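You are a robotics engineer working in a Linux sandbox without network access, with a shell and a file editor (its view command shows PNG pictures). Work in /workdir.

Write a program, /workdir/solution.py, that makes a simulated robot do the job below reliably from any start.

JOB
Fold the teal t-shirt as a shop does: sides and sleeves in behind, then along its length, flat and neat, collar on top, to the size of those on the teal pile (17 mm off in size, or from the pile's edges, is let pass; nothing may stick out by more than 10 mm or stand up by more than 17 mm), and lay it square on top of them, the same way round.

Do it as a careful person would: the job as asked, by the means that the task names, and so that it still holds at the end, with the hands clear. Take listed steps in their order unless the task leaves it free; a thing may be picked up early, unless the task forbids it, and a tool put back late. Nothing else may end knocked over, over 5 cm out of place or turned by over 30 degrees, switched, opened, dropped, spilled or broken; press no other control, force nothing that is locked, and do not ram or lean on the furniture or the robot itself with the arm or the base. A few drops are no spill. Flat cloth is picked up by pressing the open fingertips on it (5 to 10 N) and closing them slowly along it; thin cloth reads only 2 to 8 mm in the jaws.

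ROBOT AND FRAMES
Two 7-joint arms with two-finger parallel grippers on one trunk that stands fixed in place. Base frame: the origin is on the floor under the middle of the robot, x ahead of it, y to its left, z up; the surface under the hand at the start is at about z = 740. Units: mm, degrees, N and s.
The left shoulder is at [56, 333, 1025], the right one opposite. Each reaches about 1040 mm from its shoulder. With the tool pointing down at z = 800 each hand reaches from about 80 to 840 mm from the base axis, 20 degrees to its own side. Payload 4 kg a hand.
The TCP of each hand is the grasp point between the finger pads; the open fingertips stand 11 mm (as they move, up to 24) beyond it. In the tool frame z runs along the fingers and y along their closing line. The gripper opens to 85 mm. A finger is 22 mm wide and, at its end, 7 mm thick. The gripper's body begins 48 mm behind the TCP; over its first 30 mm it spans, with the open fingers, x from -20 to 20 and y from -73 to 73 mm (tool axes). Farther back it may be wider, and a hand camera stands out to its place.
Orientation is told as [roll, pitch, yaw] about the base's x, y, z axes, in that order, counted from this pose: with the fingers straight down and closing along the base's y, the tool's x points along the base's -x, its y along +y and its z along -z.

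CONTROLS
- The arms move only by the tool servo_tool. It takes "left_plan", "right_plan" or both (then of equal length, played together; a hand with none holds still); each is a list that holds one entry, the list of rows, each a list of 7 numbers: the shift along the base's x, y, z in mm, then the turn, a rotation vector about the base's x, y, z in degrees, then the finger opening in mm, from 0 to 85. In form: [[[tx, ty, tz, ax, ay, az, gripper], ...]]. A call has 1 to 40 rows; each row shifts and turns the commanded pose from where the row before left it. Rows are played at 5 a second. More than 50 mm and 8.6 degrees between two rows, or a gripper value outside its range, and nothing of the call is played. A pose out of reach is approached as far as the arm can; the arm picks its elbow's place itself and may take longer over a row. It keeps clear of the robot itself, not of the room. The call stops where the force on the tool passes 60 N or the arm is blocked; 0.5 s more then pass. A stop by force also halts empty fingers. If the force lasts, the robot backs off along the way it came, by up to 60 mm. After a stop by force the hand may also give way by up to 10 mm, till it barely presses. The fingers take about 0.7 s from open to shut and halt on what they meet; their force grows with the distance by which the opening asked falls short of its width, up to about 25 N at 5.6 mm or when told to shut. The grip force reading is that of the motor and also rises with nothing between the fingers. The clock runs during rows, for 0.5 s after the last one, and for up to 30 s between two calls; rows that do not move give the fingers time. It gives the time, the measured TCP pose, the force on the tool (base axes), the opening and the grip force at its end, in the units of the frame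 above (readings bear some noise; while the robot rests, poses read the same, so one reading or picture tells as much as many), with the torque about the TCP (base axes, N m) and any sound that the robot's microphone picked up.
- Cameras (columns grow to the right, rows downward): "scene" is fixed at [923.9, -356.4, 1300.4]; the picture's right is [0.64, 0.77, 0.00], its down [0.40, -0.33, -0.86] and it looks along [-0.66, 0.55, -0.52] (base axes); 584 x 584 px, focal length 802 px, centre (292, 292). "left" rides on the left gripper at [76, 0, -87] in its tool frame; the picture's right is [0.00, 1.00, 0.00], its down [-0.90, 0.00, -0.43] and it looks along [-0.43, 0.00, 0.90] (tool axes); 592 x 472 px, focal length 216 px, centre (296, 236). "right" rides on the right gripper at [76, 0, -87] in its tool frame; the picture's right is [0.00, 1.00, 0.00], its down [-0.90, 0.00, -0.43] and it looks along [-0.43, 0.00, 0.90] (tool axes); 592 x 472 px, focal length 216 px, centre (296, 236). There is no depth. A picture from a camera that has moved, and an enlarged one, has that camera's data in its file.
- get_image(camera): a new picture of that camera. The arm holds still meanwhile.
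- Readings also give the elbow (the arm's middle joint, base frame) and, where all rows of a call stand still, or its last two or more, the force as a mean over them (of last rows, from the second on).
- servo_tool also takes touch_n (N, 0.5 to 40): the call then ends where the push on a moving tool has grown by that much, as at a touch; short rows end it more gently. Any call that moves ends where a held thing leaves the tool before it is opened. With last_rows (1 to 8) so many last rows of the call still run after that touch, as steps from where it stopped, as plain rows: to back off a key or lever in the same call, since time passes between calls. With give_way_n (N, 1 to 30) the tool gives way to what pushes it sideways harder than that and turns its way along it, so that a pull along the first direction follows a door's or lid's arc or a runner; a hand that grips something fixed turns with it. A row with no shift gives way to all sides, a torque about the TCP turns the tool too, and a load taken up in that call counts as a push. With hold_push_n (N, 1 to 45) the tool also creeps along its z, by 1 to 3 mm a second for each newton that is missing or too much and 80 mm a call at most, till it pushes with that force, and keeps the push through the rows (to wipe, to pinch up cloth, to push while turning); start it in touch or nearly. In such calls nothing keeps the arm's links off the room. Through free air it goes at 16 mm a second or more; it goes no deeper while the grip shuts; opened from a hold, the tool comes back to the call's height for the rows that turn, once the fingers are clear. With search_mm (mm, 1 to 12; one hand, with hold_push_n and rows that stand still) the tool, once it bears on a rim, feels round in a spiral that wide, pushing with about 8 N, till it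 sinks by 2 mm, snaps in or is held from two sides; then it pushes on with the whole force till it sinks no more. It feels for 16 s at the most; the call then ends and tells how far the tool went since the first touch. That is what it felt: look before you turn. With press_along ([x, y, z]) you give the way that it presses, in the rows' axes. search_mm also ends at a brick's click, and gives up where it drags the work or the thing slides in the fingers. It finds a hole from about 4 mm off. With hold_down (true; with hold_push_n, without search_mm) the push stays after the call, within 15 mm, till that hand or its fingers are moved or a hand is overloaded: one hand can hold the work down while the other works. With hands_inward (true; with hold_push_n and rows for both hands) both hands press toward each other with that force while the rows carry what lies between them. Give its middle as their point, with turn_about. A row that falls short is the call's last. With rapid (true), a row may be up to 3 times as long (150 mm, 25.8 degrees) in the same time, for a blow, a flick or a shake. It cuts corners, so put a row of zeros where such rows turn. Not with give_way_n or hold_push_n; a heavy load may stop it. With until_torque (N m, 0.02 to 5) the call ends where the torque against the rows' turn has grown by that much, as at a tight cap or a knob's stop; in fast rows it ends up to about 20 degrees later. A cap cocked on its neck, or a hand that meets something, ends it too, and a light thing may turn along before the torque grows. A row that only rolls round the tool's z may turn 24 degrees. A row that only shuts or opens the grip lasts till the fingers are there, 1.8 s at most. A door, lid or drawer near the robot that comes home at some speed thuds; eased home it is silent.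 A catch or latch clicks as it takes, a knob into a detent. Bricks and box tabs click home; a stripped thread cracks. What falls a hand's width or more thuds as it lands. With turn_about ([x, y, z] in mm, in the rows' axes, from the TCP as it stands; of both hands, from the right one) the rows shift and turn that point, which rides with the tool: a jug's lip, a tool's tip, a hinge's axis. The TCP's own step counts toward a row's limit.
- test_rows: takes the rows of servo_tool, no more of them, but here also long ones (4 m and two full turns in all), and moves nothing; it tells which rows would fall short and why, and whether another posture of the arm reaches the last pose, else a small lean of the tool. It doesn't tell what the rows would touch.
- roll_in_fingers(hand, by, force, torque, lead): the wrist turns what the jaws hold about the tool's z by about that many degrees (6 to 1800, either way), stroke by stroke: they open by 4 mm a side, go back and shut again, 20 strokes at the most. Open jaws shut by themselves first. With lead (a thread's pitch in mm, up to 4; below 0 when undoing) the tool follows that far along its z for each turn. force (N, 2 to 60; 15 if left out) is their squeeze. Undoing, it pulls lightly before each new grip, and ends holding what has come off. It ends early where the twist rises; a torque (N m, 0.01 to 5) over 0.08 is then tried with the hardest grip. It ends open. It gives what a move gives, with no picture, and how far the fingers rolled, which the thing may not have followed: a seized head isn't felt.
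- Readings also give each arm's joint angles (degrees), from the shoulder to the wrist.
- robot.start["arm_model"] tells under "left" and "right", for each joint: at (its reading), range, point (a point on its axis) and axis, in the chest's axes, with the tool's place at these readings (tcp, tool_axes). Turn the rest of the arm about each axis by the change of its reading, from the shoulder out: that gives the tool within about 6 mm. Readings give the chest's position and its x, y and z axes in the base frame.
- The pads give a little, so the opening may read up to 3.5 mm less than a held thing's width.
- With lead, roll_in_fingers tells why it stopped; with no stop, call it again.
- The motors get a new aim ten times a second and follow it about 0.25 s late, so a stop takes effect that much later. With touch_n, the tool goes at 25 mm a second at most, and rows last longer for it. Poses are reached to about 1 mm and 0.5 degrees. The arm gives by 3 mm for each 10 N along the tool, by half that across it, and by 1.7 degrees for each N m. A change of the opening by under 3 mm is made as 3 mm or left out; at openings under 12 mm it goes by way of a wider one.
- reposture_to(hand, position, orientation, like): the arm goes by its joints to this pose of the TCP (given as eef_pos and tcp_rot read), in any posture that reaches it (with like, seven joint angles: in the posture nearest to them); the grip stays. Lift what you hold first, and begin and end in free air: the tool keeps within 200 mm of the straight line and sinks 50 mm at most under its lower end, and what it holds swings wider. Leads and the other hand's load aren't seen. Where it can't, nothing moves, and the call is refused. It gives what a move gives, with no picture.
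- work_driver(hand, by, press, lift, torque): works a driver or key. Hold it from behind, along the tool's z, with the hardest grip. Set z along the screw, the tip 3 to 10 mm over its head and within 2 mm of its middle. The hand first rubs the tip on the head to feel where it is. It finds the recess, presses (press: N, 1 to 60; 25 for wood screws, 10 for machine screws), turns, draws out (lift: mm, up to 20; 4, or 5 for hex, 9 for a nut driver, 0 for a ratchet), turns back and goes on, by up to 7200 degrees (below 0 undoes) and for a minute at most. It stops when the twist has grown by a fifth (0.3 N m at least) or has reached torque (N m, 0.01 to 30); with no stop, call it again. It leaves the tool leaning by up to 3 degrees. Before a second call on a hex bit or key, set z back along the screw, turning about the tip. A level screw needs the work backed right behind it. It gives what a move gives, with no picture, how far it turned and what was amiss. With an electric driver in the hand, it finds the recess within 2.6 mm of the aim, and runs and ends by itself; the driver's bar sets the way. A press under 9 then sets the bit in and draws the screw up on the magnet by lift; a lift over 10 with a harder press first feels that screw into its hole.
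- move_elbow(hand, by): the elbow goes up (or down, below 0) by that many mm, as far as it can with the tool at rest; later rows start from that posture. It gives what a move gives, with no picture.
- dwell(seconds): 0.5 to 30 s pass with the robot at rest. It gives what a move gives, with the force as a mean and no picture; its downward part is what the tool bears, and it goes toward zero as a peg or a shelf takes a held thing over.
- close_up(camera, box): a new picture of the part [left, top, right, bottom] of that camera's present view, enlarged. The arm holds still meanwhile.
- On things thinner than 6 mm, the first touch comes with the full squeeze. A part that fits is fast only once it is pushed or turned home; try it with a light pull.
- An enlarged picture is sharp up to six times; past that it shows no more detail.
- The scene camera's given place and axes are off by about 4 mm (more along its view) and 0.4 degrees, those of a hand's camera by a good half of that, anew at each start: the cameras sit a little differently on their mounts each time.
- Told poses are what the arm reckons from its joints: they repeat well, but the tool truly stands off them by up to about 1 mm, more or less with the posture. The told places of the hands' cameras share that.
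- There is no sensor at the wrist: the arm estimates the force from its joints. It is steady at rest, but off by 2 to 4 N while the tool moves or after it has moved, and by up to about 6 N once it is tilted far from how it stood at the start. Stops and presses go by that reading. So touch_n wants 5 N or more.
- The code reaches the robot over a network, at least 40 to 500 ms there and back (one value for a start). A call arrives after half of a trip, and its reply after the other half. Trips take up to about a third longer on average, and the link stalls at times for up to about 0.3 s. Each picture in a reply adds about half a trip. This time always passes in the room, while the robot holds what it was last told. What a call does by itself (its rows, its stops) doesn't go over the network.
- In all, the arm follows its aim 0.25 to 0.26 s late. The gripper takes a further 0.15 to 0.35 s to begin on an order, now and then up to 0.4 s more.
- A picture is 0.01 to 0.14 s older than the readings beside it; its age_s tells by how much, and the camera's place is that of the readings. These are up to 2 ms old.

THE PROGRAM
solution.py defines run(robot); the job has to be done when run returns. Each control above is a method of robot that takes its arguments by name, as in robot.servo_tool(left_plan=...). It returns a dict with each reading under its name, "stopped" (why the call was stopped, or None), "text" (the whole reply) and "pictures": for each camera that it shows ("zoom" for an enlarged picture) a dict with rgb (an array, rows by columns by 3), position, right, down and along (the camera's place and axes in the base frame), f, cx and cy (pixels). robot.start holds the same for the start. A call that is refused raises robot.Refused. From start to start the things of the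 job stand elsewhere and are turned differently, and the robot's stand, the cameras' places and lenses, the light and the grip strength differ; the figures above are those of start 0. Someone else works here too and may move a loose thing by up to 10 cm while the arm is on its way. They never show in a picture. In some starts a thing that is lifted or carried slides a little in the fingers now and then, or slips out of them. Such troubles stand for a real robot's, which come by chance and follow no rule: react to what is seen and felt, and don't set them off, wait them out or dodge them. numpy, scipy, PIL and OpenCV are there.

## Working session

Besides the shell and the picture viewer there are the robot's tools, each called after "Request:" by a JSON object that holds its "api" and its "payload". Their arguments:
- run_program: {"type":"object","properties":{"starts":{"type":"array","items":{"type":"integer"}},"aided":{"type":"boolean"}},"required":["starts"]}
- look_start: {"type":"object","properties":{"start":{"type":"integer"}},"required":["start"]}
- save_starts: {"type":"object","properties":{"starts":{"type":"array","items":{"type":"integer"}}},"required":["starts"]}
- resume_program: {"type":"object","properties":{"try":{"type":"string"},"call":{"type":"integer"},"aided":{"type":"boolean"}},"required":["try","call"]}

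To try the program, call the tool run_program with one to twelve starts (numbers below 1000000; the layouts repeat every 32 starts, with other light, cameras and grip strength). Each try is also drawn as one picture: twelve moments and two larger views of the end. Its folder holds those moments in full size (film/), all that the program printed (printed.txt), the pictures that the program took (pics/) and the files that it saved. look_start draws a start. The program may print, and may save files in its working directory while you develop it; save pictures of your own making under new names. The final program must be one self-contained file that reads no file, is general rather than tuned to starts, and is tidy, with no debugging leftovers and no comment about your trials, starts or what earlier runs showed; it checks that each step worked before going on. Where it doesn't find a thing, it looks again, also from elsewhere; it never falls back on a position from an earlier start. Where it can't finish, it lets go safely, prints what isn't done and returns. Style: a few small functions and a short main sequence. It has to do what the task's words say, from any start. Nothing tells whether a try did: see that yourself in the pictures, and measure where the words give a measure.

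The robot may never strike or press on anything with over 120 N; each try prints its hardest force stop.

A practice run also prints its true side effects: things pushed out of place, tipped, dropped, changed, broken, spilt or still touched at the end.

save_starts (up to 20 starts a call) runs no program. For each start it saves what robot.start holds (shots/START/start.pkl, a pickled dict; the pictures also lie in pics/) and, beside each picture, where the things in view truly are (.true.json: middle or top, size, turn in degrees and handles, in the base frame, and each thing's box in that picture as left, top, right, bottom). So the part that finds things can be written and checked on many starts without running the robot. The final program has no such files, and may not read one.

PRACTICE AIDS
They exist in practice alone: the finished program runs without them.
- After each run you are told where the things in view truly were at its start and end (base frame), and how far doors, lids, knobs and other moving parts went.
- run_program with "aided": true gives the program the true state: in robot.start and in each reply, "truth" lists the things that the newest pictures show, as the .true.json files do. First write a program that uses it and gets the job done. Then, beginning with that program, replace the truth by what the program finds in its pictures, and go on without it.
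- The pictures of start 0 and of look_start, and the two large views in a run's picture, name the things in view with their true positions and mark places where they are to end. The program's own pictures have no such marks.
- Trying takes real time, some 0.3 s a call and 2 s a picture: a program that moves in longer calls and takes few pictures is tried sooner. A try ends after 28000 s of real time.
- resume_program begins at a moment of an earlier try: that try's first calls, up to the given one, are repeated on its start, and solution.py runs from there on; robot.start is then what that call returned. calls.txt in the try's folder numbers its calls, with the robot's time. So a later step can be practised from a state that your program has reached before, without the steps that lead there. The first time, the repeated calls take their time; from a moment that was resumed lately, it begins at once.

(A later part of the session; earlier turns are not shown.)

```bash
cd /workdir; cat dev/hooks.py; echo ------; cat dev/m3.py; echo -----; cat dev/w.py; cat dev/mk.sh; python3 dev/tab.py; ls runs | tail -20
```

```text
# ================================================================ dev hooks
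import time
T0 = time.time()
LOG = open("log.txt", "w")
V = {}
KEYS = @KEYS@


def say(*a):
    print(*[(f"{x.real:.0f},{x.imag:.0f}" if isinstance(x, complex) else f"{x:.1f}" if isinstance(x, float) else x) for x in a], file=LOG, flush=True)


def start_no(robot):
    p = np.array(robot.start["left_eef_pos"])
    return KEYS[min(KEYS, key=lambda k: np.linalg.norm(p - k))]


_call = Arms.call
NCALL = [0]


def call(self, tool, **a):
    rep = _call(self, tool, **a)
    NCALL[0] += 1
    s = self.state
    i = lambda v: ",".join(f"{x:.0f}" for x in v)
    if tool not in ("get_image", "close_up"):
        def one(h):
            q = self.here(h)
            return f"{h[0].upper()} {i(q[:4])},t{np.hypot(*q[4:6]):.0f} F{i(s[h+'_wrist_force'])} g{s[h+'_finger_gap']}/{s[h+'_gripper_force']:.0f} e{s[h+'_elbow'][1]:.0f}"
        say(f"{NCALL[0]}[{s['clock']:.0f}|{time.time()-T0:.0f}]", *(one(h) for h in HANDS if h + "_plan" in a or a.get("hand") == h), "STOP " + str(s["stopped"])[:60] if s["stopped"] else "",
            *[l[:170] for l in s["text"].split("\n") if "reach" in l or "sound" in l or "clear" in l])
    return rep


Arms.call = call


def shot(arms, hand, picture, centre, r, tag="", z=0):
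    u, v = pixels(picture, centre + r * np.array([1 + 1j, 1 - 1j, -1 + 1j, -1 - 1j]), z)
    box = np.clip([[u.min(), v.min()], [u.max(), v.max()]], 0, [592, 472]).astype(int)
    arms.call("close_up", camera=hand, box=box.ravel().tolist())
    t = [t for t in arms.state.get("truth") or [] if t["name"] == "teal t-shirt"]
    say("  SHOT", NCALL[0], tag, *([np.array(t[0]["own_corners"] + [t[0]["neck"]]).astype(int).tolist(), t[0]["top_z"], t[0]["lies_open"]] if t else []))


def peek(arms, hands):
    if V.get("peek"):
        for h in hands:
            arms.call("close_up", camera=h, box=[206, 230, 386, 374])


def run(robot):
    try:
        main(robot)
    except Exception as e:
        import traceback; say(traceback.format_exc()); print("EXC", repr(e)[:80])
------


def extreme(edge, frame, direction):
    q = frame.local(edge)
    return q[(q * np.conj(direction)).real.argmax()]


def width_at(q, s, k):
    return (k * q.imag[abs(q.real - s) < 4]).max()


def end_at(q, t, k):
    return k * (k * q.real[abs(q.imag - t) < 4]).max()


def collar_frame(edge, work, reach=200):
    """Origin between the neck's peaks, axis from the hem toward them."""
    q = work.local(edge)
    half = np.array(COLLAR)
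    line = np.append(np.conj(half[:0:-1]), half)
    model = along(np.append(line, line[-2:0:-1]), 5)
    model = model[abs(model.imag) < reach]
    neck = fit(model, edge[q.real > q.real.max() - 45], heading(work.axis) + np.array([-10, 10]))[0].origin
    s = q.real.min() + 45
    hem = work(s + .5j * (width_at(q, s, 1) - width_at(q, s, -1)))
    return Frame(neck, unit(heading(neck - hem)))


def main(robot):
    arms = Arms(robot)
    n = start_no(robot)
    i = [2, 4, 9, 12, 15, 19, 22, 28].index(n)
    V.update(inset=(21, 18), hem=[6, 10][i % 2], lean=[0, 35][i // 2 % 2], pull=[0, 8][i // 4], over=5, slack=5)
    say(V)
    table, left, things = survey(arms)
    side = heading(table.axis)
    pile, err = find_pile(arms, things[0], side)
    say("pile", pile.origin, heading(pile.axis), err)
    robot_at = table.local(0)
    t = max(robot_at.imag, table.local(pile(mirrored(FOLDED))).imag.max() + 245)
    t = min(t, table.local(left.origin).imag - 240)
    work = Frame(table(max(25, robot_at.real + 290) + 1j * t), table.axis)
    say("work", work.origin)
    pic = look(arms, "left", things[1], 420, side)
    edge, _ = cloth(pic, things[1], 12, pile)
    grips = sharpest_corners(edge)
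    lay_out(arms, work, grips, 100)

    def view(tag, z=5):
        pic = look(arms, "left", work(215), 540, side)
        edge, face = cloth(pic, work(215), z, pile)
        shot(arms, "left", pic, work(215), 260, f"{tag} face {face}")
        return edge

    edge = view("lay1")
    q = work.local(edge)
    grips = []
    for k in (1, -1):
        c = extreme(edge, work, 1 + k * 1j)
        t = k * (width_at(q, c.real - 14, k) - 9)
        grips.append(work(end_at(q, t - 8 * k, 1) - V["hem"] + 1j * t))
    lay_out(arms, work, grips, 8)
    edge = view("lay2")
    shirt = collar_frame(edge, work)
    q = shirt.local(edge)
    T = 90
    say("shirt", shirt.origin, heading(shirt.axis), "len", end_at(q, T, -1), end_at(q, -T, -1))
    fold_under(arms, shirt(end_at(q, T, 1) - 12 + 1j * T), shirt(end_at(q, T, -1) + 10 + 1j * T), 1j * shirt.axis)
    edge = view("side1", 8)
    q = work.local(edge)
    a, b = (s + 1j * width_at(q, s, 1) for s in (q.real.max() - 70, q.real.min() + 50))
    line = Frame(work(a), work.axis * unit(heading(a - b)))
    q = line.local(edge)
    T = -178
    fold_under(arms, line(end_at(q, T, 1) - 12 + 1j * T), line(end_at(q, T, -1) + 10 + 1j * T), -1j * line.axis)
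    edge = view("side2", 8)
    q = work.local(edge)
    a, b = (s + .5j * (width_at(q, s, 1) - width_at(q, s, -1)) for s in (q.real.max() - 70, q.real.min() + 50))
    line = Frame(work(a), work.axis * unit(heading(a - b)))
    q = line.local(edge)
    top = q.real.max()
    say("len", top - q.real.min(), "widths", *[f"{width_at(q, top - s, 1):.0f}/{width_at(q, top - s, -1):.0f}" for s in (45, 100, 160, 220, 300, 360)])
    s = top - 222
    l, r = width_at(q, s, 1), width_at(q, s, -1)
    strip = Frame(line(s + .5j * (l - r)), line.axis)
    pile, err = find_pile(arms, pile.origin, side)
    say("pile", pile.origin, heading(pile.axis), err)
    stack(arms, strip, (l + r) / 2 - 12, pile)
    pic = look(arms, "right", pile.origin, 430, side)
    shot(arms, "right", pic, pile.origin, 190, "end", 70)
    q = pile.local(cloth(pic, pile.origin, 72)[0])
    say("END", q.real.min(), q.real.max(), q.imag.min(), q.imag.max())
-----
# w.py <try prefix> [size] [first zoom] [last]: one row per start, its zoom pictures as top views
import sys; sys.path.insert(0,'/workdir/dev')
from tools import *
runs=sorted([r for p in sys.argv[1].split(',') for r in glob.glob('/workdir/runs/'+p+('' if 'start' in p else '_*'))],key=lambda r:(r.split('_start')[0],int(r.split('start')[-1])))
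N=int(sys.argv[2]) if len(sys.argv)>2 else 300
sel=eval('np.s_['+sys.argv[3]+']') if len(sys.argv)>3 else np.s_[:]
cols=[]
for r in runs:
    fs=[f for f in sorted(glob.glob(r+'/pics/*zoom.png')) if (json.load(open(f[:-4]+'.json'))['position'][2]<1000)==bool(os.environ.get('P'))][sel]
    col=[]
    for f in fs:
        c=loadpic(f); h,w=c['rgb'].shape[:2]; Z=float(os.environ.get('Z',745))
        m=back(c,[w/2,h/2],Z); R=float(os.environ.get('R',0)) or np.linalg.norm(back(c,[w/2,0],Z)-back(c,[w/2,h],Z))/2
        xr=(m[0]-R,m[0]+R); yr=(m[1]-R,m[1]+R)
        im=ortho(c,Z,xr,yr,R/N)[:2*N,:2*N]
        if os.environ.get('P'): im=c['rgb'][:,60:532]
        im=cv2.resize((255*(im/255.)**.8).astype('uint8'),(N,N),interpolation=cv2.INTER_AREA)
        if os.environ.get('G'): im=grid(im,xr,yr,2*R/N,50)
        cv2.putText(im,r.split('start')[-1]+':'+os.path.basename(f)[:3],(3,N-5),0,.45,(255,0,255),1)
        col.append(im)
    cols.append(col)
n=max(map(len,cols)); B=np.zeros((N,N,3),'uint8')
if os.environ.get('W'): mont([i for c in cols for i in c],int(os.environ['W']),'/tmp/o.jpg')
else: mont([(c[k] if k<len(c) else B) for k in range(n) for c in cols],len(cols),'/tmp/o.jpg')
#!/bin/bash
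# mk.sh main.py -> solution.py with dev hooks
cd /workdir; python3 - "$1" <<'P'
import sys,pickle
K={tuple(int(round(x)) for x in pickle.load(open(f'shots/{s}/start.pkl','rb'))['left_eef_pos']):s for s in range(32)}
open('solution.py','w').write(open('dev/core.py').read()+open('dev/hooks.py').read().replace('@KEYS@',repr(K))+open(sys.argv[1]).read())
P
python3 -m py_compile solution.py
0 heap [637 127] pile [ 614 -264] -26 edge 0.0 347 0.47 left 669 0.50
1 heap [527  79] pile [ 504 -266] -15 edge 0.0 249 0.37 left 663 0.50
2 heap [536 100] pile [ 489 -298] 10 edge 0.0 297 0.50 left 609 0.44
3 heap [ 541 -419] pile [ 285 -692] -76 edge -45.0 443 0.42 left 352 0.00
4 heap [407  77] pile [ 464 -221] 23 edge 0.0 204 0.10 left 670 0.50
5 heap [ 527 -171] pile [ 552 -578] 20 edge 0.0 300 0.50 left 356 0.50
6 heap [541 -62] pile [ 678 -358] -20 edge 0.0 350 0.50 left 516 0.50
7 heap [618 137] pile [ 566 -316] -16 edge 0.0 349 0.50 left 667 0.50
8 heap [631 -62] pile [ 592 -384] -5 edge 0.0 395 0.49 left 564 0.46
9 heap [480  50] pile [ 544 -399] 5 edge 0.0 298 0.50 left 568 0.50
10 heap [616  77] pile [ 642 -292] 31 edge 0.0 398 0.49 left 670 0.50
11 heap [610 -33] pile [ 631 -308] -19 edge 0.0 398 0.49 left 560 0.50
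12 heap [ 501 -271] pile [ 561 -654] 31 edge 0.0 250 0.50 left 319 0.50
13 heap [537 -34] pile [ 498 -289] 1 edge 50.0 113 0.07 left -169 0.00
14 heap [549 -19] pile [ 581 -392] -4 edge 0.0 298 0.50 left 568 0.50
15 heap [556  79] pile [ 575 -151] -14 edge 0.0 251 0.41 left 660 0.44
16 heap [523  24] pile [ 491 -246] 29 edge 0.0 299 0.50 left 611 0.50
17 heap [422 -47] pile [ 388 -338] -10 edge 0.0 201 0.42 left 567 0.38
18 heap [ 573 -210] pile [ 635 -624] 1 edge 0.0 301 0.50 left 365 0.50
19 heap [655  86] pile [ 683 -206] 13 edge 0.0 398 0.47 left 664 0.50
20 heap [621 -18] pile [ 613 -262] 32 edge 0.0 400 0.50 left 569 0.50
21 heap [447  56] pile [ 527 -271] -31 edge 0.0 205 0.39 left 562 0.28
22 heap [482 -40] pile [ 618 -333] -4 edge 0.0 300 0.50 left 568 0.50
23 heap [553  33] pile [ 612 -216] 15 edge 0.0 350 0.50 left 614 0.50
24 heap [592  35] pile [ 548 -321] -19 edge 0.0 299 0.49 left 565 0.46
25 heap [492   0] pile [ 574 -372] -24 edge 0.0 250 0.48 left 515 0.50
26 heap [626  41] pile [ 719 -265] 23 edge 0.0 399 0.49 left 616 0.50
27 heap [472 214] pile [ 483 -152] -1 edge 0.0 251 0.37 left 717 0.50
28 heap [559  70] pile [ 609 -181] -33 edge 0.0 347 0.49 left 663 0.50
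29 heap [633  77] pile [ 650 -250] -11 edge 0.0 400 0.50 left 658 0.49
30 heap [588 146] pile [ 644 -268] -3 edge 0.0 346 0.50 left 664 0.50
31 heap [581  58] pile [ 642 -273] -27 edge 0.0 348 0.50 left 663 0.50
012_start12
012_start13
012_start15
012_start16
012_start19
012_start2
012_start22
012_start24
012_start25
012_start28
012_start4
012_start9
013_start12
013_start15
013_start19
013_start2
013_start22
013_start28
013_start4
013_start9
```

```bash
cd /workdir; python3 dev/w.py 013_start2,013_start4,013_start15,013_start19 300 1:; cat runs/013_start2/log.txt | cut -c1-200; cat dev/tools.py
```

```text
{'inset': (21, 18), 'hem': 6, 'lean': 0, 'pull': 0, 'over': 5, 'slack': 5}
1[9|8] L 380,249,440,-0,t6 F1,-1,-0 g85.1/0 e336 
2[18|17] R 380,-250,440,0,t6 F1,1,-0 g85.1/0 e-336 
5[20|22] L 399,334,380,-0,t9 F1,0,-0 g85.1/0 e334 R 425,-295,319,-0,t9 F-0,-1,2 g85.1/0 e-336 
pile 488,-295 11.4 1.0
work 327,52
7[23|25] L 455,94,310,0,t9 F1,2,0 g85.1/0 e293 R 399,-333,381,-0,t9 F-0,1,-1 g85.1/0 e-334 
9[26|32] L 481,195,26,-37,t24 F2,1,-0 g29.9/0 e351 R 505,23,26,53,t24 F-0,0,-0 g30.4/0 e-215 
10[29|63] L 481,195,1,-37,t25 F3,1,7 g30.4/0 e345 R 506,23,3,53,t24 F-1,-0,7 g30.4/0 e-204 
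11[35|182] L 482,193,1,-37,t25 F1,0,8 g3.5/4 e344 R 507,24,3,53,t25 F2,-1,7 g5.3/17 e-207 
12[36|200] L 481,195,9,-37,t24 F2,1,-3 g3.5/4 e346 R 505,23,9,53,t24 F0,0,-1 g4.8/16 e-210 
13[39|240] L 588,152,450,-19,t24 F2,0,-0 g3.5/4 e335 R 587,-48,451,29,t24 F-1,0,-1 g4.8/16 e-272 
14[43|285] L 588,226,451,-11,t24 F1,-4,-2 g3.5/5 e351 R 586,-123,450,21,t24 F0,2,-1 g4.8/16 e-303 STOP stopped in row 17 (left hand): the force on the tool changed
15[48|343] L 427,222,5,-16,t18 F4,0,2 g3.5/4 e249 R 428,-118,7,30,t24 F1,1,0 g4.8/16 e-195 
16[51|369] L 419,224,115,-17,t18 F3,1,-1 g30.4/0 e336 R 419,-123,116,30,t24 F-1,0,-1 g29.7/0 e-283 
17[53|372] L 482,52,430,0,t9 F2,2,0 g85.1/0 e263 R 400,-332,380,0,t9 F-0,0,-1 g84.7/0 e-335 
  SHOT 19 lay1 face True [[669, 157, 747], [660, -107, 742], [480, -84, 741], [474, 266, 747], [585, 34, 746]] 769.0 0.6
20[57|377] L 673,171,27,-15,t18 F2,1,-0 g29.9/0 e309 R 668,-109,26,20,t18 F0,-1,0 g29.7/0 e-247 
21[60|393] L 674,169,1,-15,t18 F0,2,7 g30.4/0 e304 R 668,-110,0,20,t18 F-1,-0,7 g29.9/1 e-243 
22[62|410] L 675,168,1,-15,t19 F1,-0,7 g0.0/20 e302 R 668,-108,-0,20,t18 F-2,1,8 g1.5/25 e-242 
23[62|417] L 673,170,7,-15,t18 F2,2,-2 g0.0/20 e304 R 667,-110,6,20,t18 F0,-1,-1 g1.5/25 e-243 
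24[64|431] L 672,171,26,-15,t18 F1,2,1 g40.0/0 e307 
25[67|485] L 672,171,2,-15,t18 F0,2,-0 g40.0/0 e301 
26[69|515] L 674,170,0,-15,t18 F-0,1,6 g2.0/25 e301 
27[70|523] L 673,171,6,-15,t18 F2,0,-1 g2.0/24 e302 
28[73|550] L 587,183,451,-16,t24 F1,0,0 g2.0/25 e339 R 587,-78,451,26,t24 F0,-0,-0 g1.5/25 e-285 
29[75|562] L 587,202,451,-13,t24 F2,0,-1 g2.0/24 e343 R 587,-99,451,24,t24 F-0,2,-1 g1.5/25 e-294 STOP stopped in row 6 (right hand): the force on the tool changed
30[80|599] L 335,198,6,-26,t3 F4,-2,4 g2.0/25 e262 R 335,-94,5,40,t15 F2,3,2 g1.5/25 e-177 
31[84|634] L 333,199,114,-26,t3 F1,-0,-2 g29.9/0 e330 R 330,-99,114,41,t15 F-0,-0,-1 g29.7/0 e-282 
32[86|641] L 482,52,429,0,t9 F0,2,-1 g85.1/0 e263 R 400,-334,380,-0,t9 F1,1,-0 g85.1/0 e-337 
  SHOT 34 lay2 face True [[317, 190, 750], [328, -91, 750], [592, -110, 741], [595, 254, 741], [717, 69, 745]] 770.0 0.8
shirt 731,74 2.7 len -411.5 -415.6
35[90|650] L 693,162,23,3,t18 F2,1,0 g29.7/0 e275 R 325,145,21,93,t27 F0,-0,1 g29.9/0 e-171 
36[93|671] L 694,161,1,3,t19 F1,1,8 g30.4/0 e271 R 326,146,1,93,t27 F-2,-1,6 g29.9/0 e-161 
37[99|729] L 696,159,1,3,t19 F2,-0,7 g2.9/6 e270 R 328,147,1,93,t27 F1,1,7 g3.3/7 e-162 
38[100|737] L 693,162,8,3,t18 F0,1,-1 g2.9/6 e272 R 326,145,8,93,t27 F0,1,-1 g3.3/7 e-165 
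39[104|775] L 693,166,10,3,t18 F1,1,-0 g2.9/6 e273 R 324,150,10,92,t27 F1,-1,-0 g3.3/7 e-163 
40[107|793] L 686,167,120,3,t18 F1,0,-2 g29.7/0 e290 R 325,138,121,92,t27 F-0,1,-0 g29.9/0 e-218 
41[110|798] L 481,52,430,-0,t9 F1,1,-0 g85.1/0 e264 R 399,-333,380,0,t9 F1,-0,-1 g84.7/0 e-336 
  SHOT 43 side1 face True [[322, 195, 754], [327, -84, 751], [592, -110, 742], [599, 110, 741], [708, 88, 742]] 771.0 0.7
44[115|804] L 327,20,22,-93,t27 F0,1,-1 g30.4/0 e312 R 699,-1,22,-3,t18 F-0,-0,-0 g29.7/0 e-142 
45[117|821] L 328,19,2,-93,t27 F1,2,7 g30.4/0 e298 R 700,0,0,-3,t18 F0,-1,6 g29.9/1 e-138 
46[124|880] L 329,18,2,-93,t27 F2,-1,6 g4.0/25 e300 R 701,1,0,-3,t18 F-1,0,7 g3.3/9 e-138 
47[124|887] L 327,19,11,-93,t27 F2,1,-2 g3.5/24 e306 R 699,-1,6,-3,t18 F1,-1,-2 g2.9/9 e-139 
48[129|928] L 327,14,10,-93,t27 F2,2,0 g3.5/25 e300 R 697,-5,11,-3,t18 F-1,0,-0 g2.9/9 e-143 
49[132|955] L 327,26,120,-93,t27 F0,-0,-1 g29.7/0 e373 R 690,-6,120,-3,t18 F0,-0,0 g29.9/0 e-160 
50[135|960] L 482,52,429,0,t9 F1,2,-1 g85.1/0 e266 R 399,-333,380,0,t9 F1,1,-0 g85.1/0 e-337 
  SHOT 52 side2 face True [[322, 195, 756], [329, 15, 744], [653, 102, 741], [597, 103, 741], [705, 74, 744]] 778.0 0.5
len 411.3 widths 94/92 91/88 91/83 96/79 99/73 99/99
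53[138|965] L 402,332,380,-0,t9 F2,-1,-1 g85.1/0 e333 R 428,-295,319,0,t9 F-0,-1,-1 g85.1/0 e-333 
pile 487,-295 11.4 1.0
55[142|972] L 498,164,28,-90,t24 F1,-1,0 g29.9/0 e404 R 498,12,28,89,t24 F0,0,0 g29.9/0 e-281 
56[145|994] L 498,164,2,-90,t24 F0,2,8 g30.4/1 e407 R 499,12,3,90,t24 F-0,-0,4 g29.9/1 e-278 
57[151|1079] L 499,163,2,-90,t24 F1,-0,7 g3.3/6 e409 R 498,13,2,90,t24 F-1,0,7 g3.5/25 e-278 
58[152|1090] L 497,164,10,-90,t24 F0,-1,-1 g2.9/4 e408 R 498,12,11,90,t24 F-1,0,-2 g3.5/24 e-279 
59[158|1145] L 605,-195,322,-79,t31 F1,2,-2 g2.4/4 e176 R 635,-341,322,101,t21 F-1,-0,-1 g3.5/25 e-436 
61[163|1191] L 372,-240,74,-79,t21 F2,0,-2 g2.9/4 e101 R 402,-390,74,102,t21 F1,2,-0 g3.5/24 e-497 
62[165|1212] L 370,-232,184,-79,t21 F1,1,-1 g29.7/0 e139 R 403,-399,184,102,t21 F0,-1,-1 g29.7/0 e-456 
63[170|1217] L 400,332,379,-0,t9 F2,1,-1 g85.1/0 e340 R 428,-295,320,-0,t9 F-1,-1,-1 g85.1/0 e-342 
  SHOT 65 end [[535, -195, 782], [562, -387, 764], [590, -318, 805], [543, -236, 807], [596, -313, 807]] 837.0 0.3
END -115.1 112.1 -136.9 119.7
import json,pickle,numpy as np,cv2,glob,os
from PIL import Image
def loadpic(p):
    d=json.load(open(p[:-4]+'.json'))
    d={k:(np.array(v) if isinstance(v,list) else v) for k,v in d.items()}
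    d['rgb']=np.array(Image.open(p).convert('RGB'))
    return d
def proj(c,P):
    d=np.asarray(P,float)-c['position']
    z=d@c['along']
    return np.stack([c['cx']+c['f']*(d@c['right'])/z,c['cy']+c['f']*(d@c['down'])/z],-1),z
def back(c,uv,z):
    uv=np.asarray(uv,float)
    r=c['along']+(uv[...,:1]-c['cx'])/c['f']*c['right']+(uv[...,1:]-c['cy'])/c['f']*c['down']
    t=(z-c['position'][2])/r[...,2:]
    return c['position']+t*r
def ortho(c,z=740,xr=(100,1100),yr=(-900,900),res=2.0):
    # picture: up=+x, left=+y
    xs=np.arange(xr[1],xr[0],-res); ys=np.arange(yr[1],yr[0],-res)
    X,Y=np.meshgrid(xs,ys,indexing='ij')
    uv,zz=proj(c,np.stack([X,Y,np.full_like(X,z)],-1))
    uv[zz<=0]=-10
    return cv2.remap(c['rgb'],(uv[...,0]-.5).astype('f'),(uv[...,1]-.5).astype('f'),cv2.INTER_CUBIC)
def grid(im,xr,yr,res,step=100):
    im=im.copy()
    for x in range(int(np.ceil(xr[0]/step))*step,int(xr[1])+1,step):
        r=int((xr[1]-x)/res); cv2.line(im,(0,r),(12,r),(255,0,0),1); cv2.putText(im,str(x),(14,r+4),0,.35,(255,0,0),1)
        for y in range(int(np.ceil(yr[0]/step))*step,int(yr[1])+1,step):
            cv2.drawMarker(im,(int((yr[1]-y)/res),r),(255,0,0),0,4,1)
    for y in range(int(np.ceil(yr[0]/step))*step,int(yr[1])+1,step):
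        cv2.putText(im,str(y),(int((yr[1]-y)/res)-12,10),0,.35,(255,0,0),1)
    return im
def mont(ims,n,path,labels=None):
    h=max(i.shape[0] for i in ims); w=max(i.shape[1] for i in ims)
    R=(len(ims)+n-1)//n
    W=np.zeros((R*h,n*w,3),np.uint8)
    for k,i in enumerate(ims):
        i=np.ascontiguousarray(i)
        if labels is not None: cv2.putText(i,str(labels[k]),(4,i.shape[0]-6),0,.5,(255,0,255),1)
        W[k//n*h:k//n*h+i.shape[0],k%n*w:k%n*w+i.shape[1]]=i
    Image.fromarray(W).save(path,quality=88)
```

View /tmp/o.jpg

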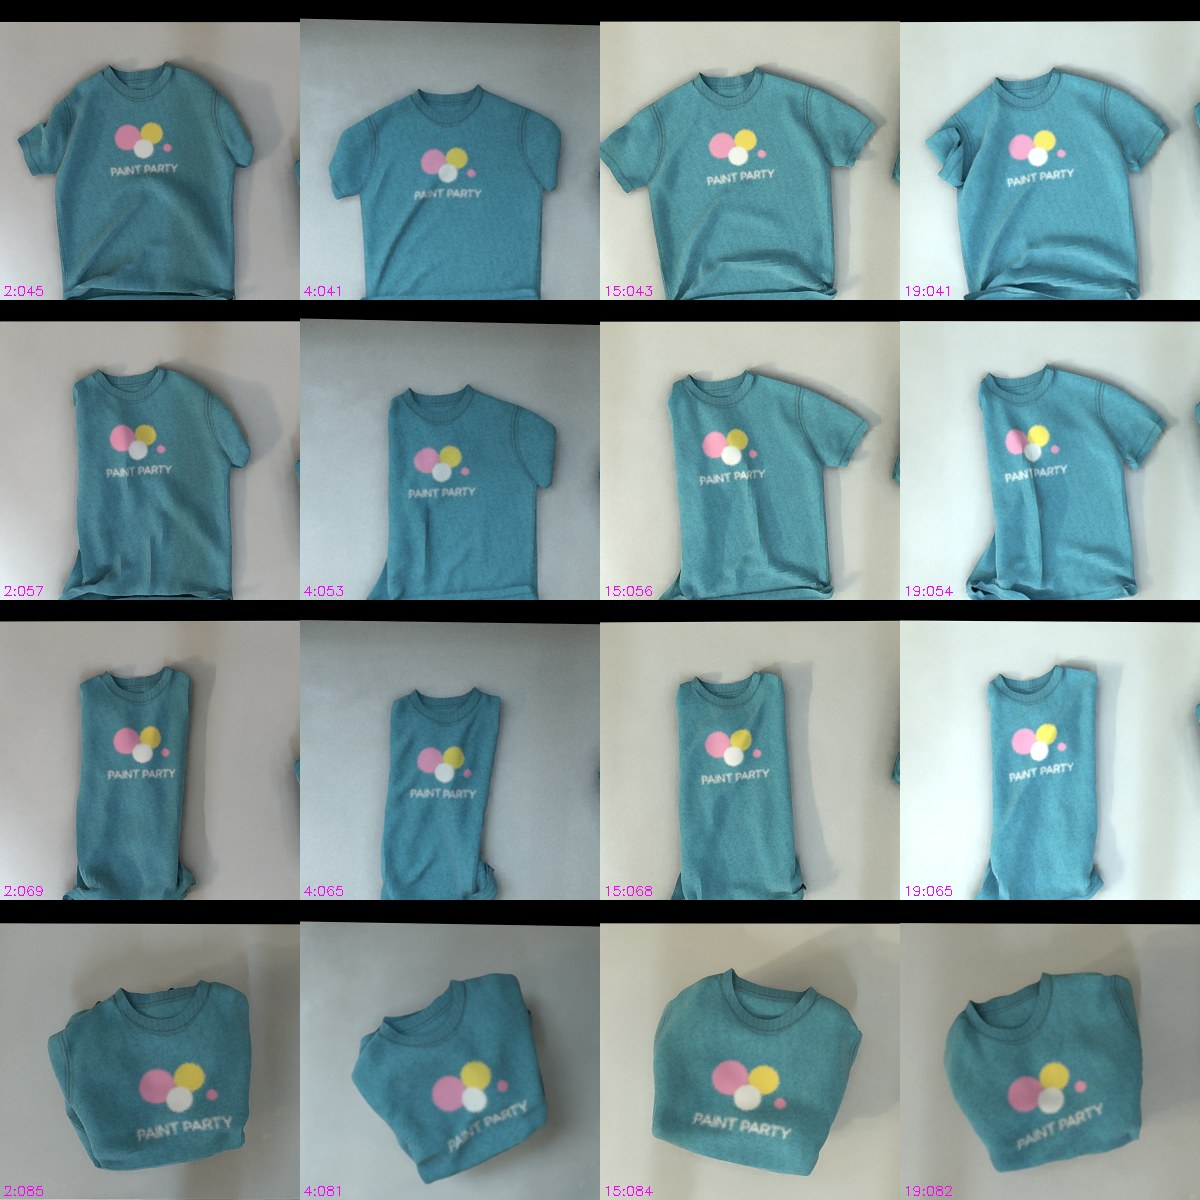

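```bash
cd /workdir; sed -n '/^def main/,$p' dev/m2.py; python3 dev/w.py 012_start2,012_start9,012_start4,012_start15 280 0:6; grep -h SHOT runs/012_start2/log.txt; head -1 runs/012_start{2,9,4,15}/log.txt
```

```text
def main(robot):
    arms = Arms(robot)
    n = start_no(robot)
    i = [2, 4, 9, 12, 15, 19, 22, 28, 13, 16, 24, 25].index(n)
    V.update(inset=([8, 14, 20][i % 3], [6, 10, 14, 18][i // 3]), peek=True, g=[5, 20, 10, 0][i % 4], un=[100, 125][i % 2])
    say(V)
    table, left, things = survey(arms)
    side = heading(table.axis)
    pile, err = find_pile(arms, things[0], side)
    say("pile", pile.origin, heading(pile.axis), err)
    robot_at = table.local(0)
    t = max(robot_at.imag, table.local(pile(mirrored(FOLDED))).imag.max() + 245)
    t = min(t, table.local(left.origin).imag - 240)
    work = Frame(table(max(25, robot_at.real + 290) + 1j * t), table.axis)
    say("work", work.origin)
    pic = look(arms, "left", things[1], 420, side)
    edge, _ = cloth(pic, things[1], 12, pile)
    grips = sharpest_corners(edge)
    say("grips", *grips)
    lay_out(arms, work, grips, 185)

    def view(tag, z=5):
        pic = look(arms, "left", work(215), 540, side)
        edge, face = cloth(pic, work(215), z, pile)
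        shot(arms, "left", pic, work(215), 260, f"{tag} face {face}")
        return edge

    edge = view("lay1")
    hem = body_frame(edge, work)
    q = hem.local(edge)
    near = np.median(q.real[(q.real < -120) & (abs(q.imag) < 100)])
    T = V["un"]
    d = 436 + near - (28 if T == 100 else 39) - 17
    starts = {h: hem(near + d + 1j * T * k) for h, k in zip(HANDS, (1, -1))}
    ends = {h: hem(near - d + 5 + 1j * T * k) for h, k in zip(HANDS, (1, -1))}
    say("unflap", near, d)
    fold(arms, starts, ends, {h: (heading(hem.axis) - 20 * k, 12) for h, k in zip(HANDS, (1, -1))}, 5)
    edge = view("flat")
    hem = body_frame(edge, work)
    for k in (1, -1):
        q = hem.local(edge)
        e = width_at(q, -22, k)
        tip = extreme(edge, hem, -.15 + k * 1j)
        g = V["g"]
        corner, cuff = -15 + 1j * k * (e - g), tip + 4 - 20j * k
        say("side", k, e, tip, q.real.min())
        goal = [-15 + 1j * k * (190 - (e - g - 15)), cuff.real + 1j * k * (190 - abs(cuff.imag) - 4)]
        order = min((HANDS, HANDS[::-1]), key=lambda o: max(abs(hem(p) - SHOULDER[h]) for h, p in zip(o, (corner, cuff))))
        a = heading(hem.axis)
        how = {order[0]: (a, 12), order[1]: (a + (65 if order[1] == "right" else -65), 9)}
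        fold(arms, dict(zip(order, hem(np.array([corner, cuff])))), dict(zip(order, hem(np.array(goal)))), how, 12)
        edge = view(f"side{k}", 8)
    q = hem.local(edge)
    say("widths", *[f"{width_at(q, s, 1):.0f}/{width_at(q, s, -1):.0f}" for s in (-20, -100, -200, -300, -370)], q.real.min())
    top = q.real.min()
    starts = {h: hem(-16 + 1j * k * (width_at(q, -20, k) - max(5, g / 2))) for h, k in zip(HANDS, (1, -1))}
    ends = {h: hem(top + 48 + 1j * k * (width_at(q, -20, k) - max(5, g / 2))) for h, k in zip(HANDS, (1, -1))}
    fold(arms, starts, ends, {h: (heading(hem.axis) - 15 * k, 15) for h, k in zip(HANDS, (1, -1))}, 22)
    edge = view("length", 12)
    q = hem.local(edge)
    end = np.median(q.real[(q.real > q.real.max() - 30) & (abs(q.imag) < 40)])
    mid = (width_at(q, end - 40, 1) - width_at(q, end - 40, -1)) / 2
    say("packet", end - q.real.min(), mid, width_at(q, end - 40, 1) + width_at(q, end - 40, -1))
    pile, err = find_pile(arms, pile.origin, side)
    say("pile", pile.origin, heading(pile.axis), err)
    arms.move({"left": [rest_pose("left")]})
    grip = hem(end - [8, 16, 25][i % 3] + 1j * mid)
    cam = heading(hem.axis) + 90
    pinch(arms, {"right": grip}, {"right": (cam, 0)}, 40)
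    c2 = heading(pile.axis) + 90
    H = PILE_HEIGHT
    way = [pose("right", grip - 60 * hem.axis, 120, 0, cam, 0, False), pose("right", grip - 100 * hem.axis, 310, 0, cam, 0, False)]
    way += [pose("right", pile(s), z, 0, c2, 0, False) for s, z in ((150, H + 245), (150, H + 200), (90, H + 140), (-60, H + 30), (-108, H + 12))]
    arms.move({"right": way})
    let_go(arms, ["right"])
    pic = look(arms, "right", pile.origin, 430, side)
    shot(arms, "right", pic, pile.origin, 190, "end", 70)
  SHOT 21 lay1 face True [[775, 192, 742], [762, -99, 745], [578, -92, 741], [577, 272, 746], [686, 34, 746]] 761.0 0.6
  SHOT 32 flat face False [[737, 200, 742], [730, -92, 744], [499, -88, 763], [485, 164, 765], [421, 25, 751]] 782.0 0.8
  SHOT 43 side1 face False [[738, 119, 757], [731, -85, 743], [502, -87, 763], [481, 34, 745], [423, 26, 751]] 788.0 0.6
  SHOT 54 side-1 face False [[740, 108, 760], [732, -22, 749], [491, 28, 771], [481, 34, 745], [424, 26, 752]] 790.0 0.5
  SHOT 65 length face False [[425, 103, 794], [417, -46, 780], [490, 27, 772], [483, 34, 745], [426, 25, 755]] 806.0 0.2
  SHOT 78 end [[543, -209, 807], [585, -344, 804], [633, -323, 766], [538, -267, 806], [536, -289, 808]] 863.0 0.3
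==> runs/012_start2/log.txt <==
{'inset': (8, 6), 'peek': True, 'g': 5, 'un': 100}

==> runs/012_start9/log.txt <==
{'inset': (20, 6), 'peek': True, 'g': 10, 'un': 100}

==> runs/012_start4/log.txt <==
{'inset': (14, 6), 'peek': True, 'g': 20, 'un': 125}

==> runs/012_start15/log.txt <==
{'inset': (14, 10), 'peek': True, 'g': 5, 'un': 100}
```

View /tmp/o.jpg

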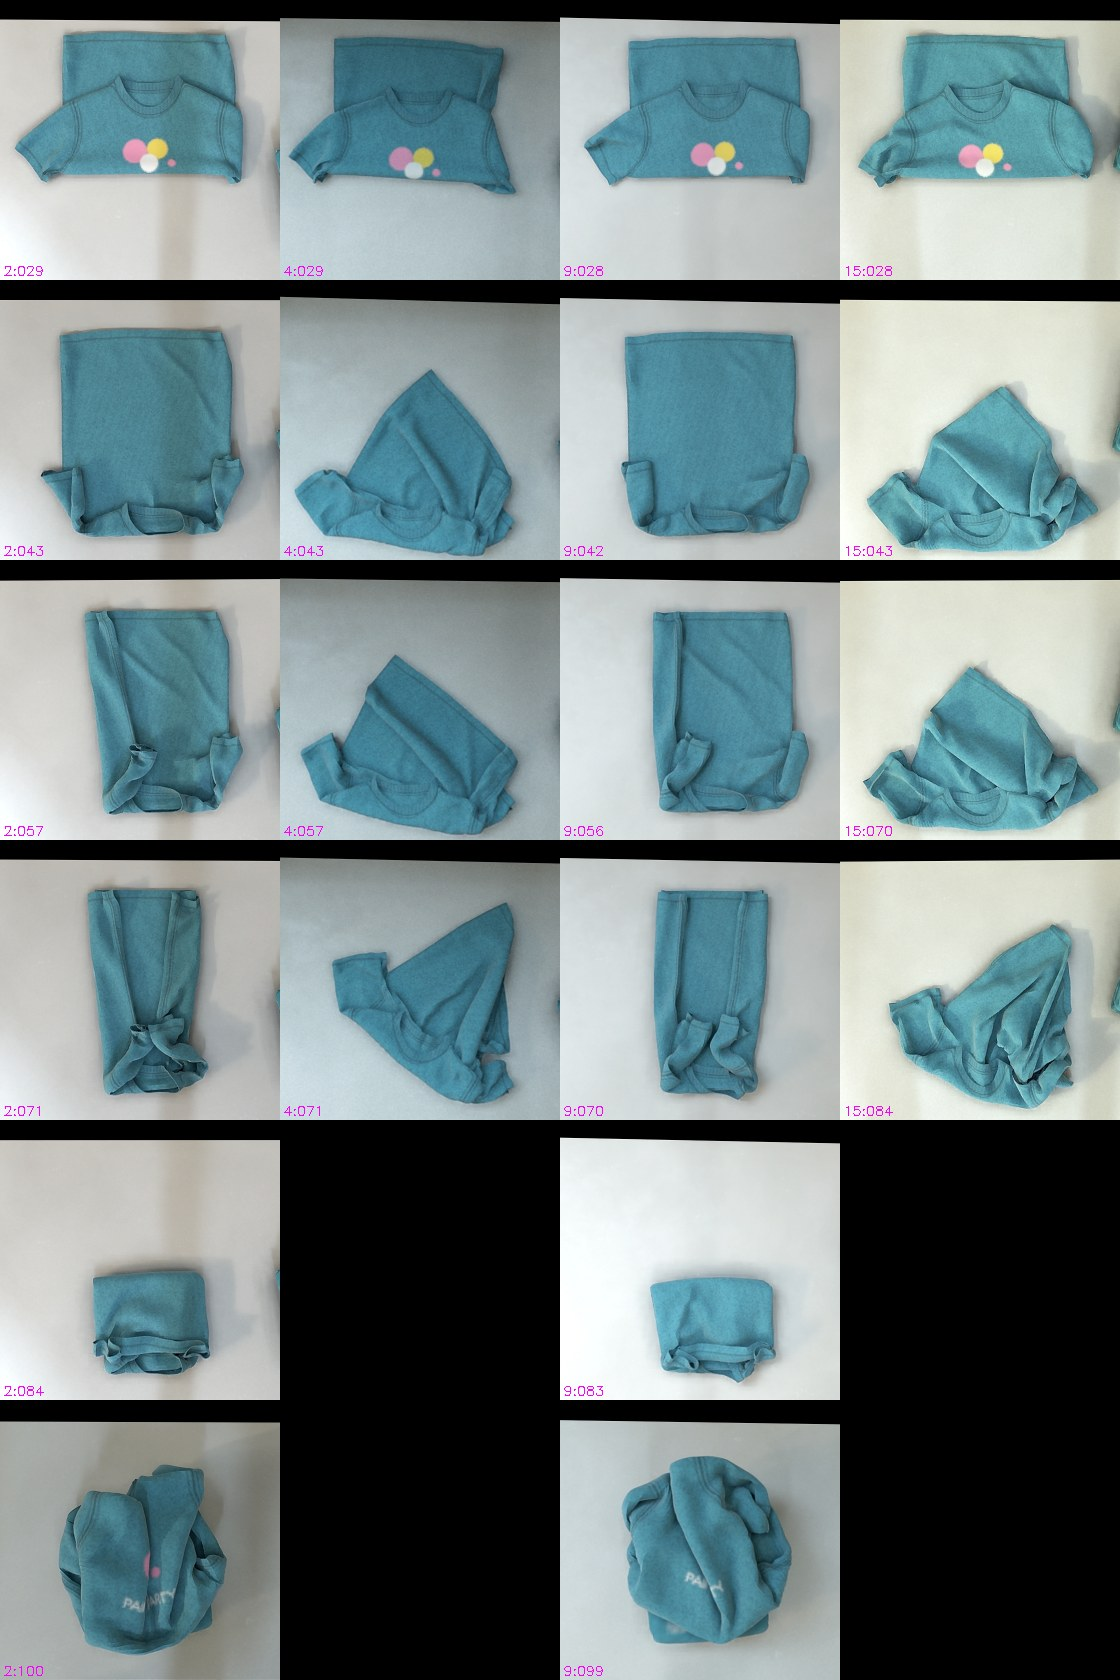

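```bash
cd /workdir; ls runs/013_start2 runs/013_start2/film; cat runs/013_start2/printed.txt | head; python3 - <<'P'
import json,glob
f=sorted(glob.glob('shots/2/pics/*.true.json'))[0]
for t in json.load(open(f)):
    print(t)
P
ls runs/013_start2/pics | tail -8
```

```text
runs/013_start2:
calls.txt
film
film.png
log.txt
pics
printed.txt
solution.py

runs/013_start2/film:
00_0s.png
01_18s.png
02_35s.png
03_51s.png
04_63s.png
05_75s.png
06_90s.png
07_107s.png
08_124s.png
09_142s.png
10_158s.png
11_170s.png
time_s
things
071_right.json
071_right.png
079_scene.json
079_scene.png
084_right.json
084_right.png
085_zoom.json
085_zoom.png
```

View /workdir/runs/013_start2/film.png

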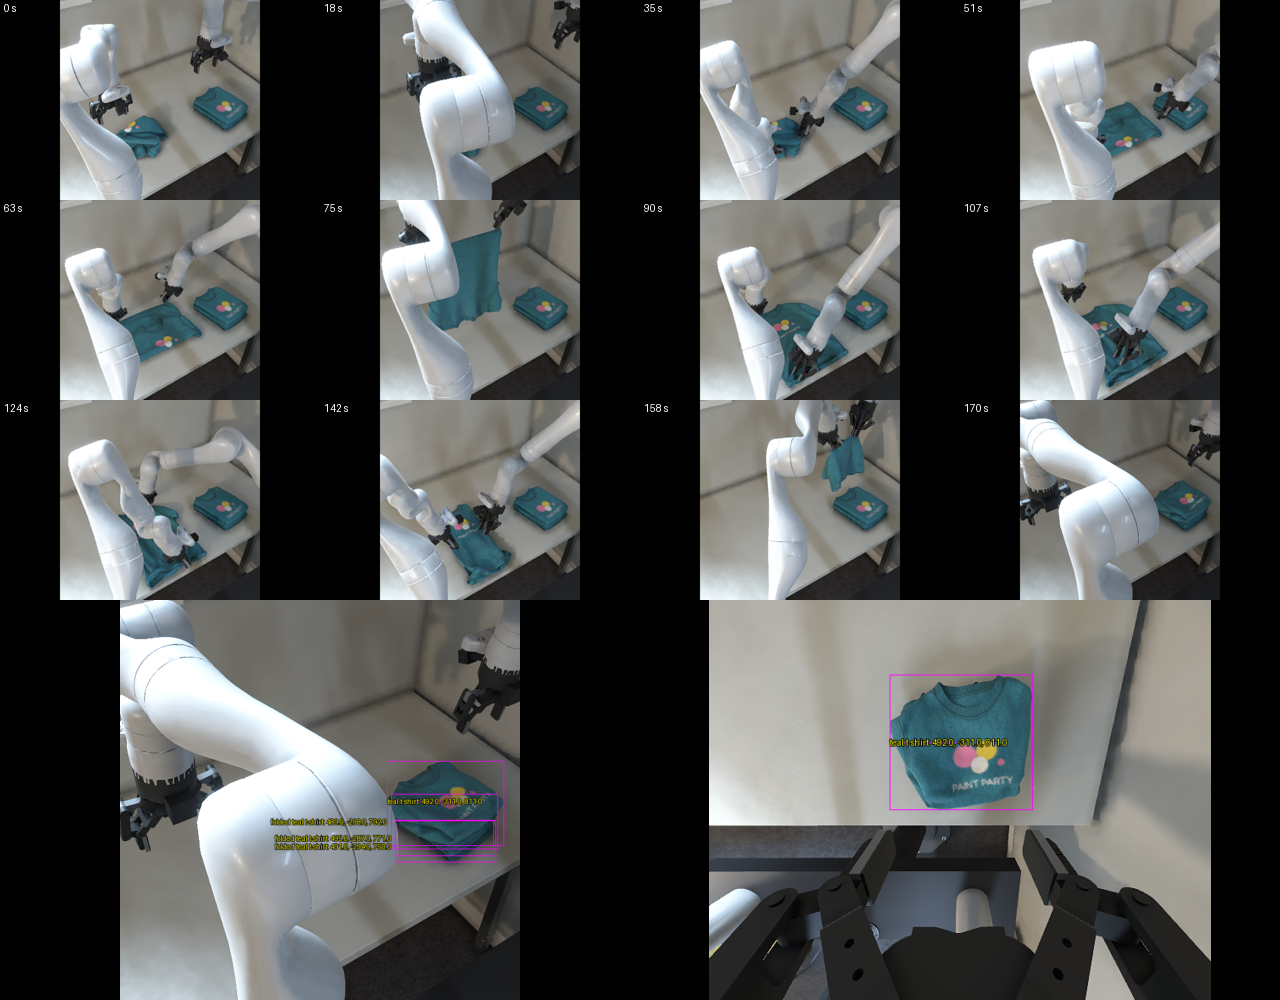

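```bash
cd /workdir; python3 - <<'P'
import json,glob
f=sorted(glob.glob('shots/2/pics/*.true.json'))[0]
for t in json.load(open(f))['things']:
    print(t)
import cv2,numpy as np
a=cv2.imread('runs/013_start2/pics/079_scene.png'); b=cv2.imread('runs/013_start2/film/11_170s.png')
print(a.shape,b.shape)
cv2.imwrite('/tmp/o.jpg',np.hstack([cv2.resize(a[60:440,300:584],None,fx=2,fy=2,interpolation=cv2.INTER_CUBIC),cv2.resize(b[210:400,380:584],None,fx=4,fy=4,interpolation=cv2.INTER_CUBIC)]))
P
```

```text
{'name': 'teal t-shirt', 'centre': [536.0, 100.0, 764.0], 'corners': [[616.0, 14.0, 742.0], [567.0, 218.0, 767.0], [464.0, 208.0, 752.0], [495.0, 2.0, 751.0]], 'top_z': 808.0, 'own_corners': [[535.0, 131.0, 741.0], [519.0, 111.0, 741.0], [550.0, 48.0, 741.0], [460.0, 131.0, 747.0]], 'lies_open': 0.23, 'neck': [596.0, 89.0, 750.0], 'box': [144, 137, 288, 267]}
{'name': 'folded teal t-shirt', 'centre': [489.0, -298.0, 792.0], 'size': [189.0, 229.0, 21.0], 'yaw': -80.0, 'tilt': 0, 'foot_top_z': [782.0, 802.0], 'box': [0, 222, 14, 254]}
{'name': 'folded teal t-shirt', 'centre': [495.0, -287.0, 771.0], 'size': [189.0, 229.0, 21.0], 'yaw': -79.0, 'tilt': 0, 'foot_top_z': [758.0, 783.0], 'box': [0, 193, 32, 247]}
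{'name': 'folded teal t-shirt', 'centre': [491.0, -294.0, 750.0], 'size': [189.0, 229.0, 21.0], 'yaw': -81.0, 'tilt': 0, 'foot_top_z': [738.0, 762.0], 'box': [0, 174, 40, 241]}
(584, 584, 3) (400, 640, 3)
```

View /tmp/o.jpg

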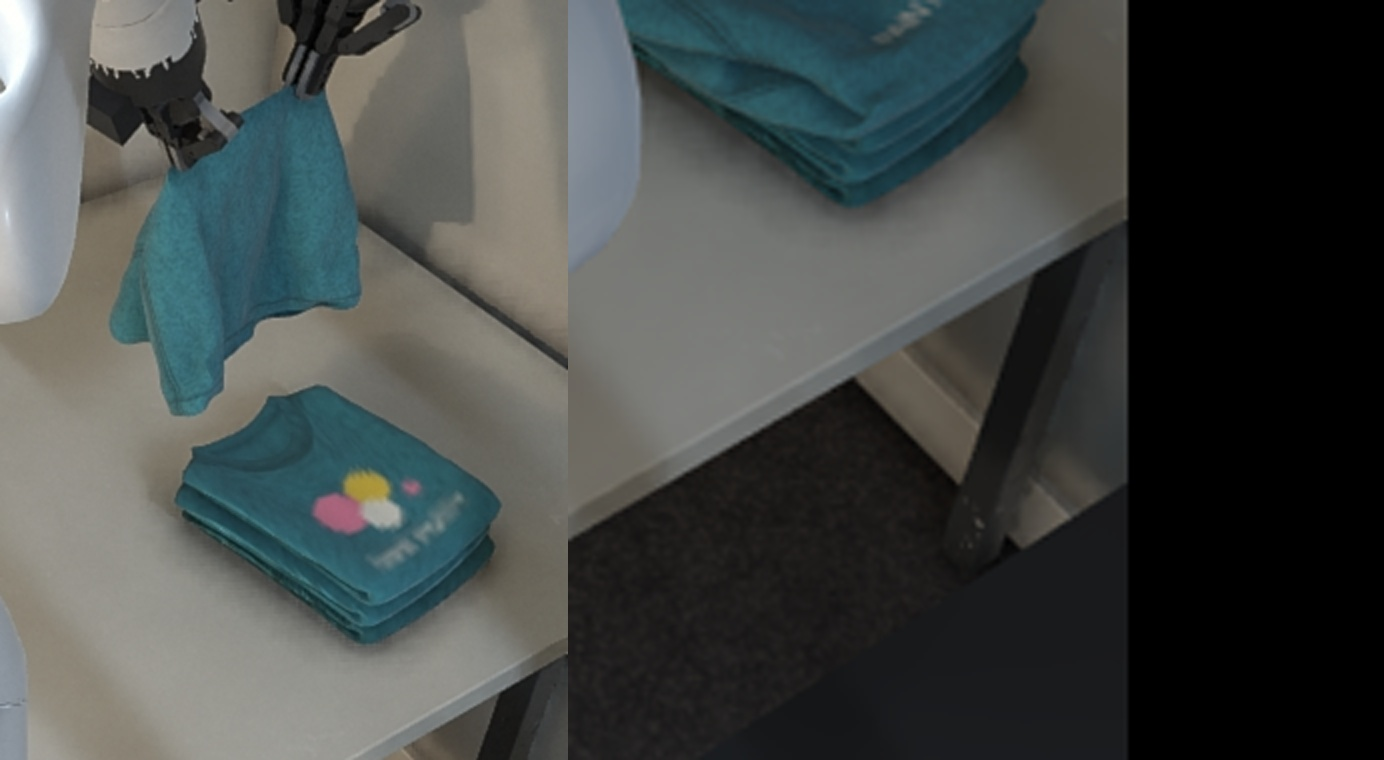

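```bash
cd /workdir; ls runs | tr '\n' ' '; sed -n '/^def main/,$p' dev/m1.py; grep -n -A22 '^def fold(' runs/012_start2/solution.py
```

```text
002_start1 004_start9 005_start2 005_start22 005_start9 006_start13 006_start2 006_start22 006_start24 006_start25 006_start9 007_start9 008_start9 009_start0 009_start12 009_start13 009_start15 009_start17 009_start18 009_start19 009_start26 009_start27 009_start3 009_start4 009_start5 010_start12 010_start15 010_start19 010_start2 010_start22 010_start28 010_start4 010_start9 011_start12 011_start15 011_start19 011_start2 011_start22 011_start28 011_start4 011_start9 012_start12 012_start13 012_start15 012_start16 012_start19 012_start2 012_start22 012_start24 012_start25 012_start28 012_start4 012_start9 013_start12 013_start15 013_start19 013_start2 013_start22 013_start28 013_start4 013_start9 def main(robot):
    arms = Arms(robot)
    n = start_no(robot)
    table, left, things = survey(arms)
    side = heading(table.axis)
    say("table", table.origin, side, "left", left.origin, *things)
    pile, err = find_pile(arms, things[0], side)
    say("pile", pile.origin, heading(pile.axis), err)
    robot_at = table.local(0)
    t = max(robot_at.imag, table.local(pile(mirrored(FOLDED))).imag.max() + 245)
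    t = min(t, table.local(left.origin).imag - 240)
    work = Frame(table(max(25, robot_at.real + 280) + 1j * t), table.axis)
    say("work", work.origin)
    pic = look(arms, "left", things[1], 420, side)
    edge, _ = cloth(pic, things[1], 12, pile)
    grips = sharpest_corners(edge)
    say("grips", *grips)
    shot(arms, "left", pic, things[1], 170, "heap")
    lay_out(arms, work, grips, 100)

    def view(tag):
        pic = look(arms, "left", work(220), 540, side)
        edge, face = cloth(pic, work(220), 5, pile)
        shot(arms, "left", pic, work(220), 270, f"{tag} face {face}")
        return edge
    edge = view("lay1")
    grips = [work(extreme(edge, work, 1 + k * 1j) - 15 - k * 17j) for k in (1, -1)]
    say("grips", *grips)
    lay_out(arms, work, grips, 15)
    edge = view("lay2")
    a, b = (work(extreme(edge, work, -1 + k * 1j)) for k in (1, -1))
    hem = Frame((a + b) / 2, (a - b) / abs(a - b) / 1j)
    q = hem.local(edge)
    T = {0: 125, 1: 115, 2: 135}[n % 3]
    grips = [hem(q.real[abs(q.imag - k * T) < 4].max() - 17 + 1j * k * T) for k in (1, -1)]
    say("grips", *grips, T)
    lay_out(arms, work, grips, 50)
    edge = view("lay3")
373:def fold(arms, starts, ends, how, landing):
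374-    pinch(arms, starts, how)
375-    arc = np.radians([30, 60, 90, 120, 150, 180])
376-    arms.move({h: [pose(h, starts[h] + (ends[h] - starts[h]) * k, .42 * abs(ends[h] - starts[h]) * np.sin(a) + landing * k, 0, *how[h])
377-                   for a, k in zip(arc, (1 - np.cos(arc)) / 2)] for h in starts}, step=30)
378-    let_go(arms, starts)
379-
380-
381-# ================================================================ dev hooks
382-import time
383-T0 = time.time()
384-LOG = open("log.txt", "w")
385-V = {}
386-KEYS = {(443, 315, 1061): 0, (470, 274, 1043): 1, (491, 232, 996): 2, (451, -90, 1078): 3, (440, 319, 1067): 4, (376, -3, 1055): 5, (525, 143, 1030): 6, (536, 420, 1053): 7, (410, 208, 1078): 8, (502, 208, 1049): 9, (514, 357, 1025): 10, (518, 261, 1007): 11, (376, 15, 1059): 12, (499, 215, 1024): 13, (481, 252, 1036): 14, (519, 329, 1006): 15, (464, 283, 1081): 16, (496, 223, 1011): 17, (376, -9, 1041): 18, (434, 327, 1098): 19, (495, 225, 1009): 20, (506, 199, 1009): 21, (420, 189, 1068): 22, (425, 176, 1062): 23, (511, 186, 1012): 24, (431, 161, 1077): 25, (494, 227, 1020): 26, (468, 417, 1009): 27, (532, 331, 1002): 28, (476, 263, 999): 29, (465, 280, 1038): 30, (474, 265, 1070): 31}
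387-
388-
389-def say(*a):
390-    print(*[(f"{x.real:.0f},{x.imag:.0f}" if isinstance(x, complex) else f"{x:.1f}" if isinstance(x, float) else x) for x in a], file=LOG, flush=True)
391-
392-
393-def start_no(robot):
394-    p = np.array(robot.start["left_eef_pos"])
395-    return KEYS[min(KEYS, key=lambda k: np.linalg.norm(p - k))]
```

```bash
cd /workdir; W=4 python3 dev/w.py 010,011 280 3:4
```

```text
(no output)
```

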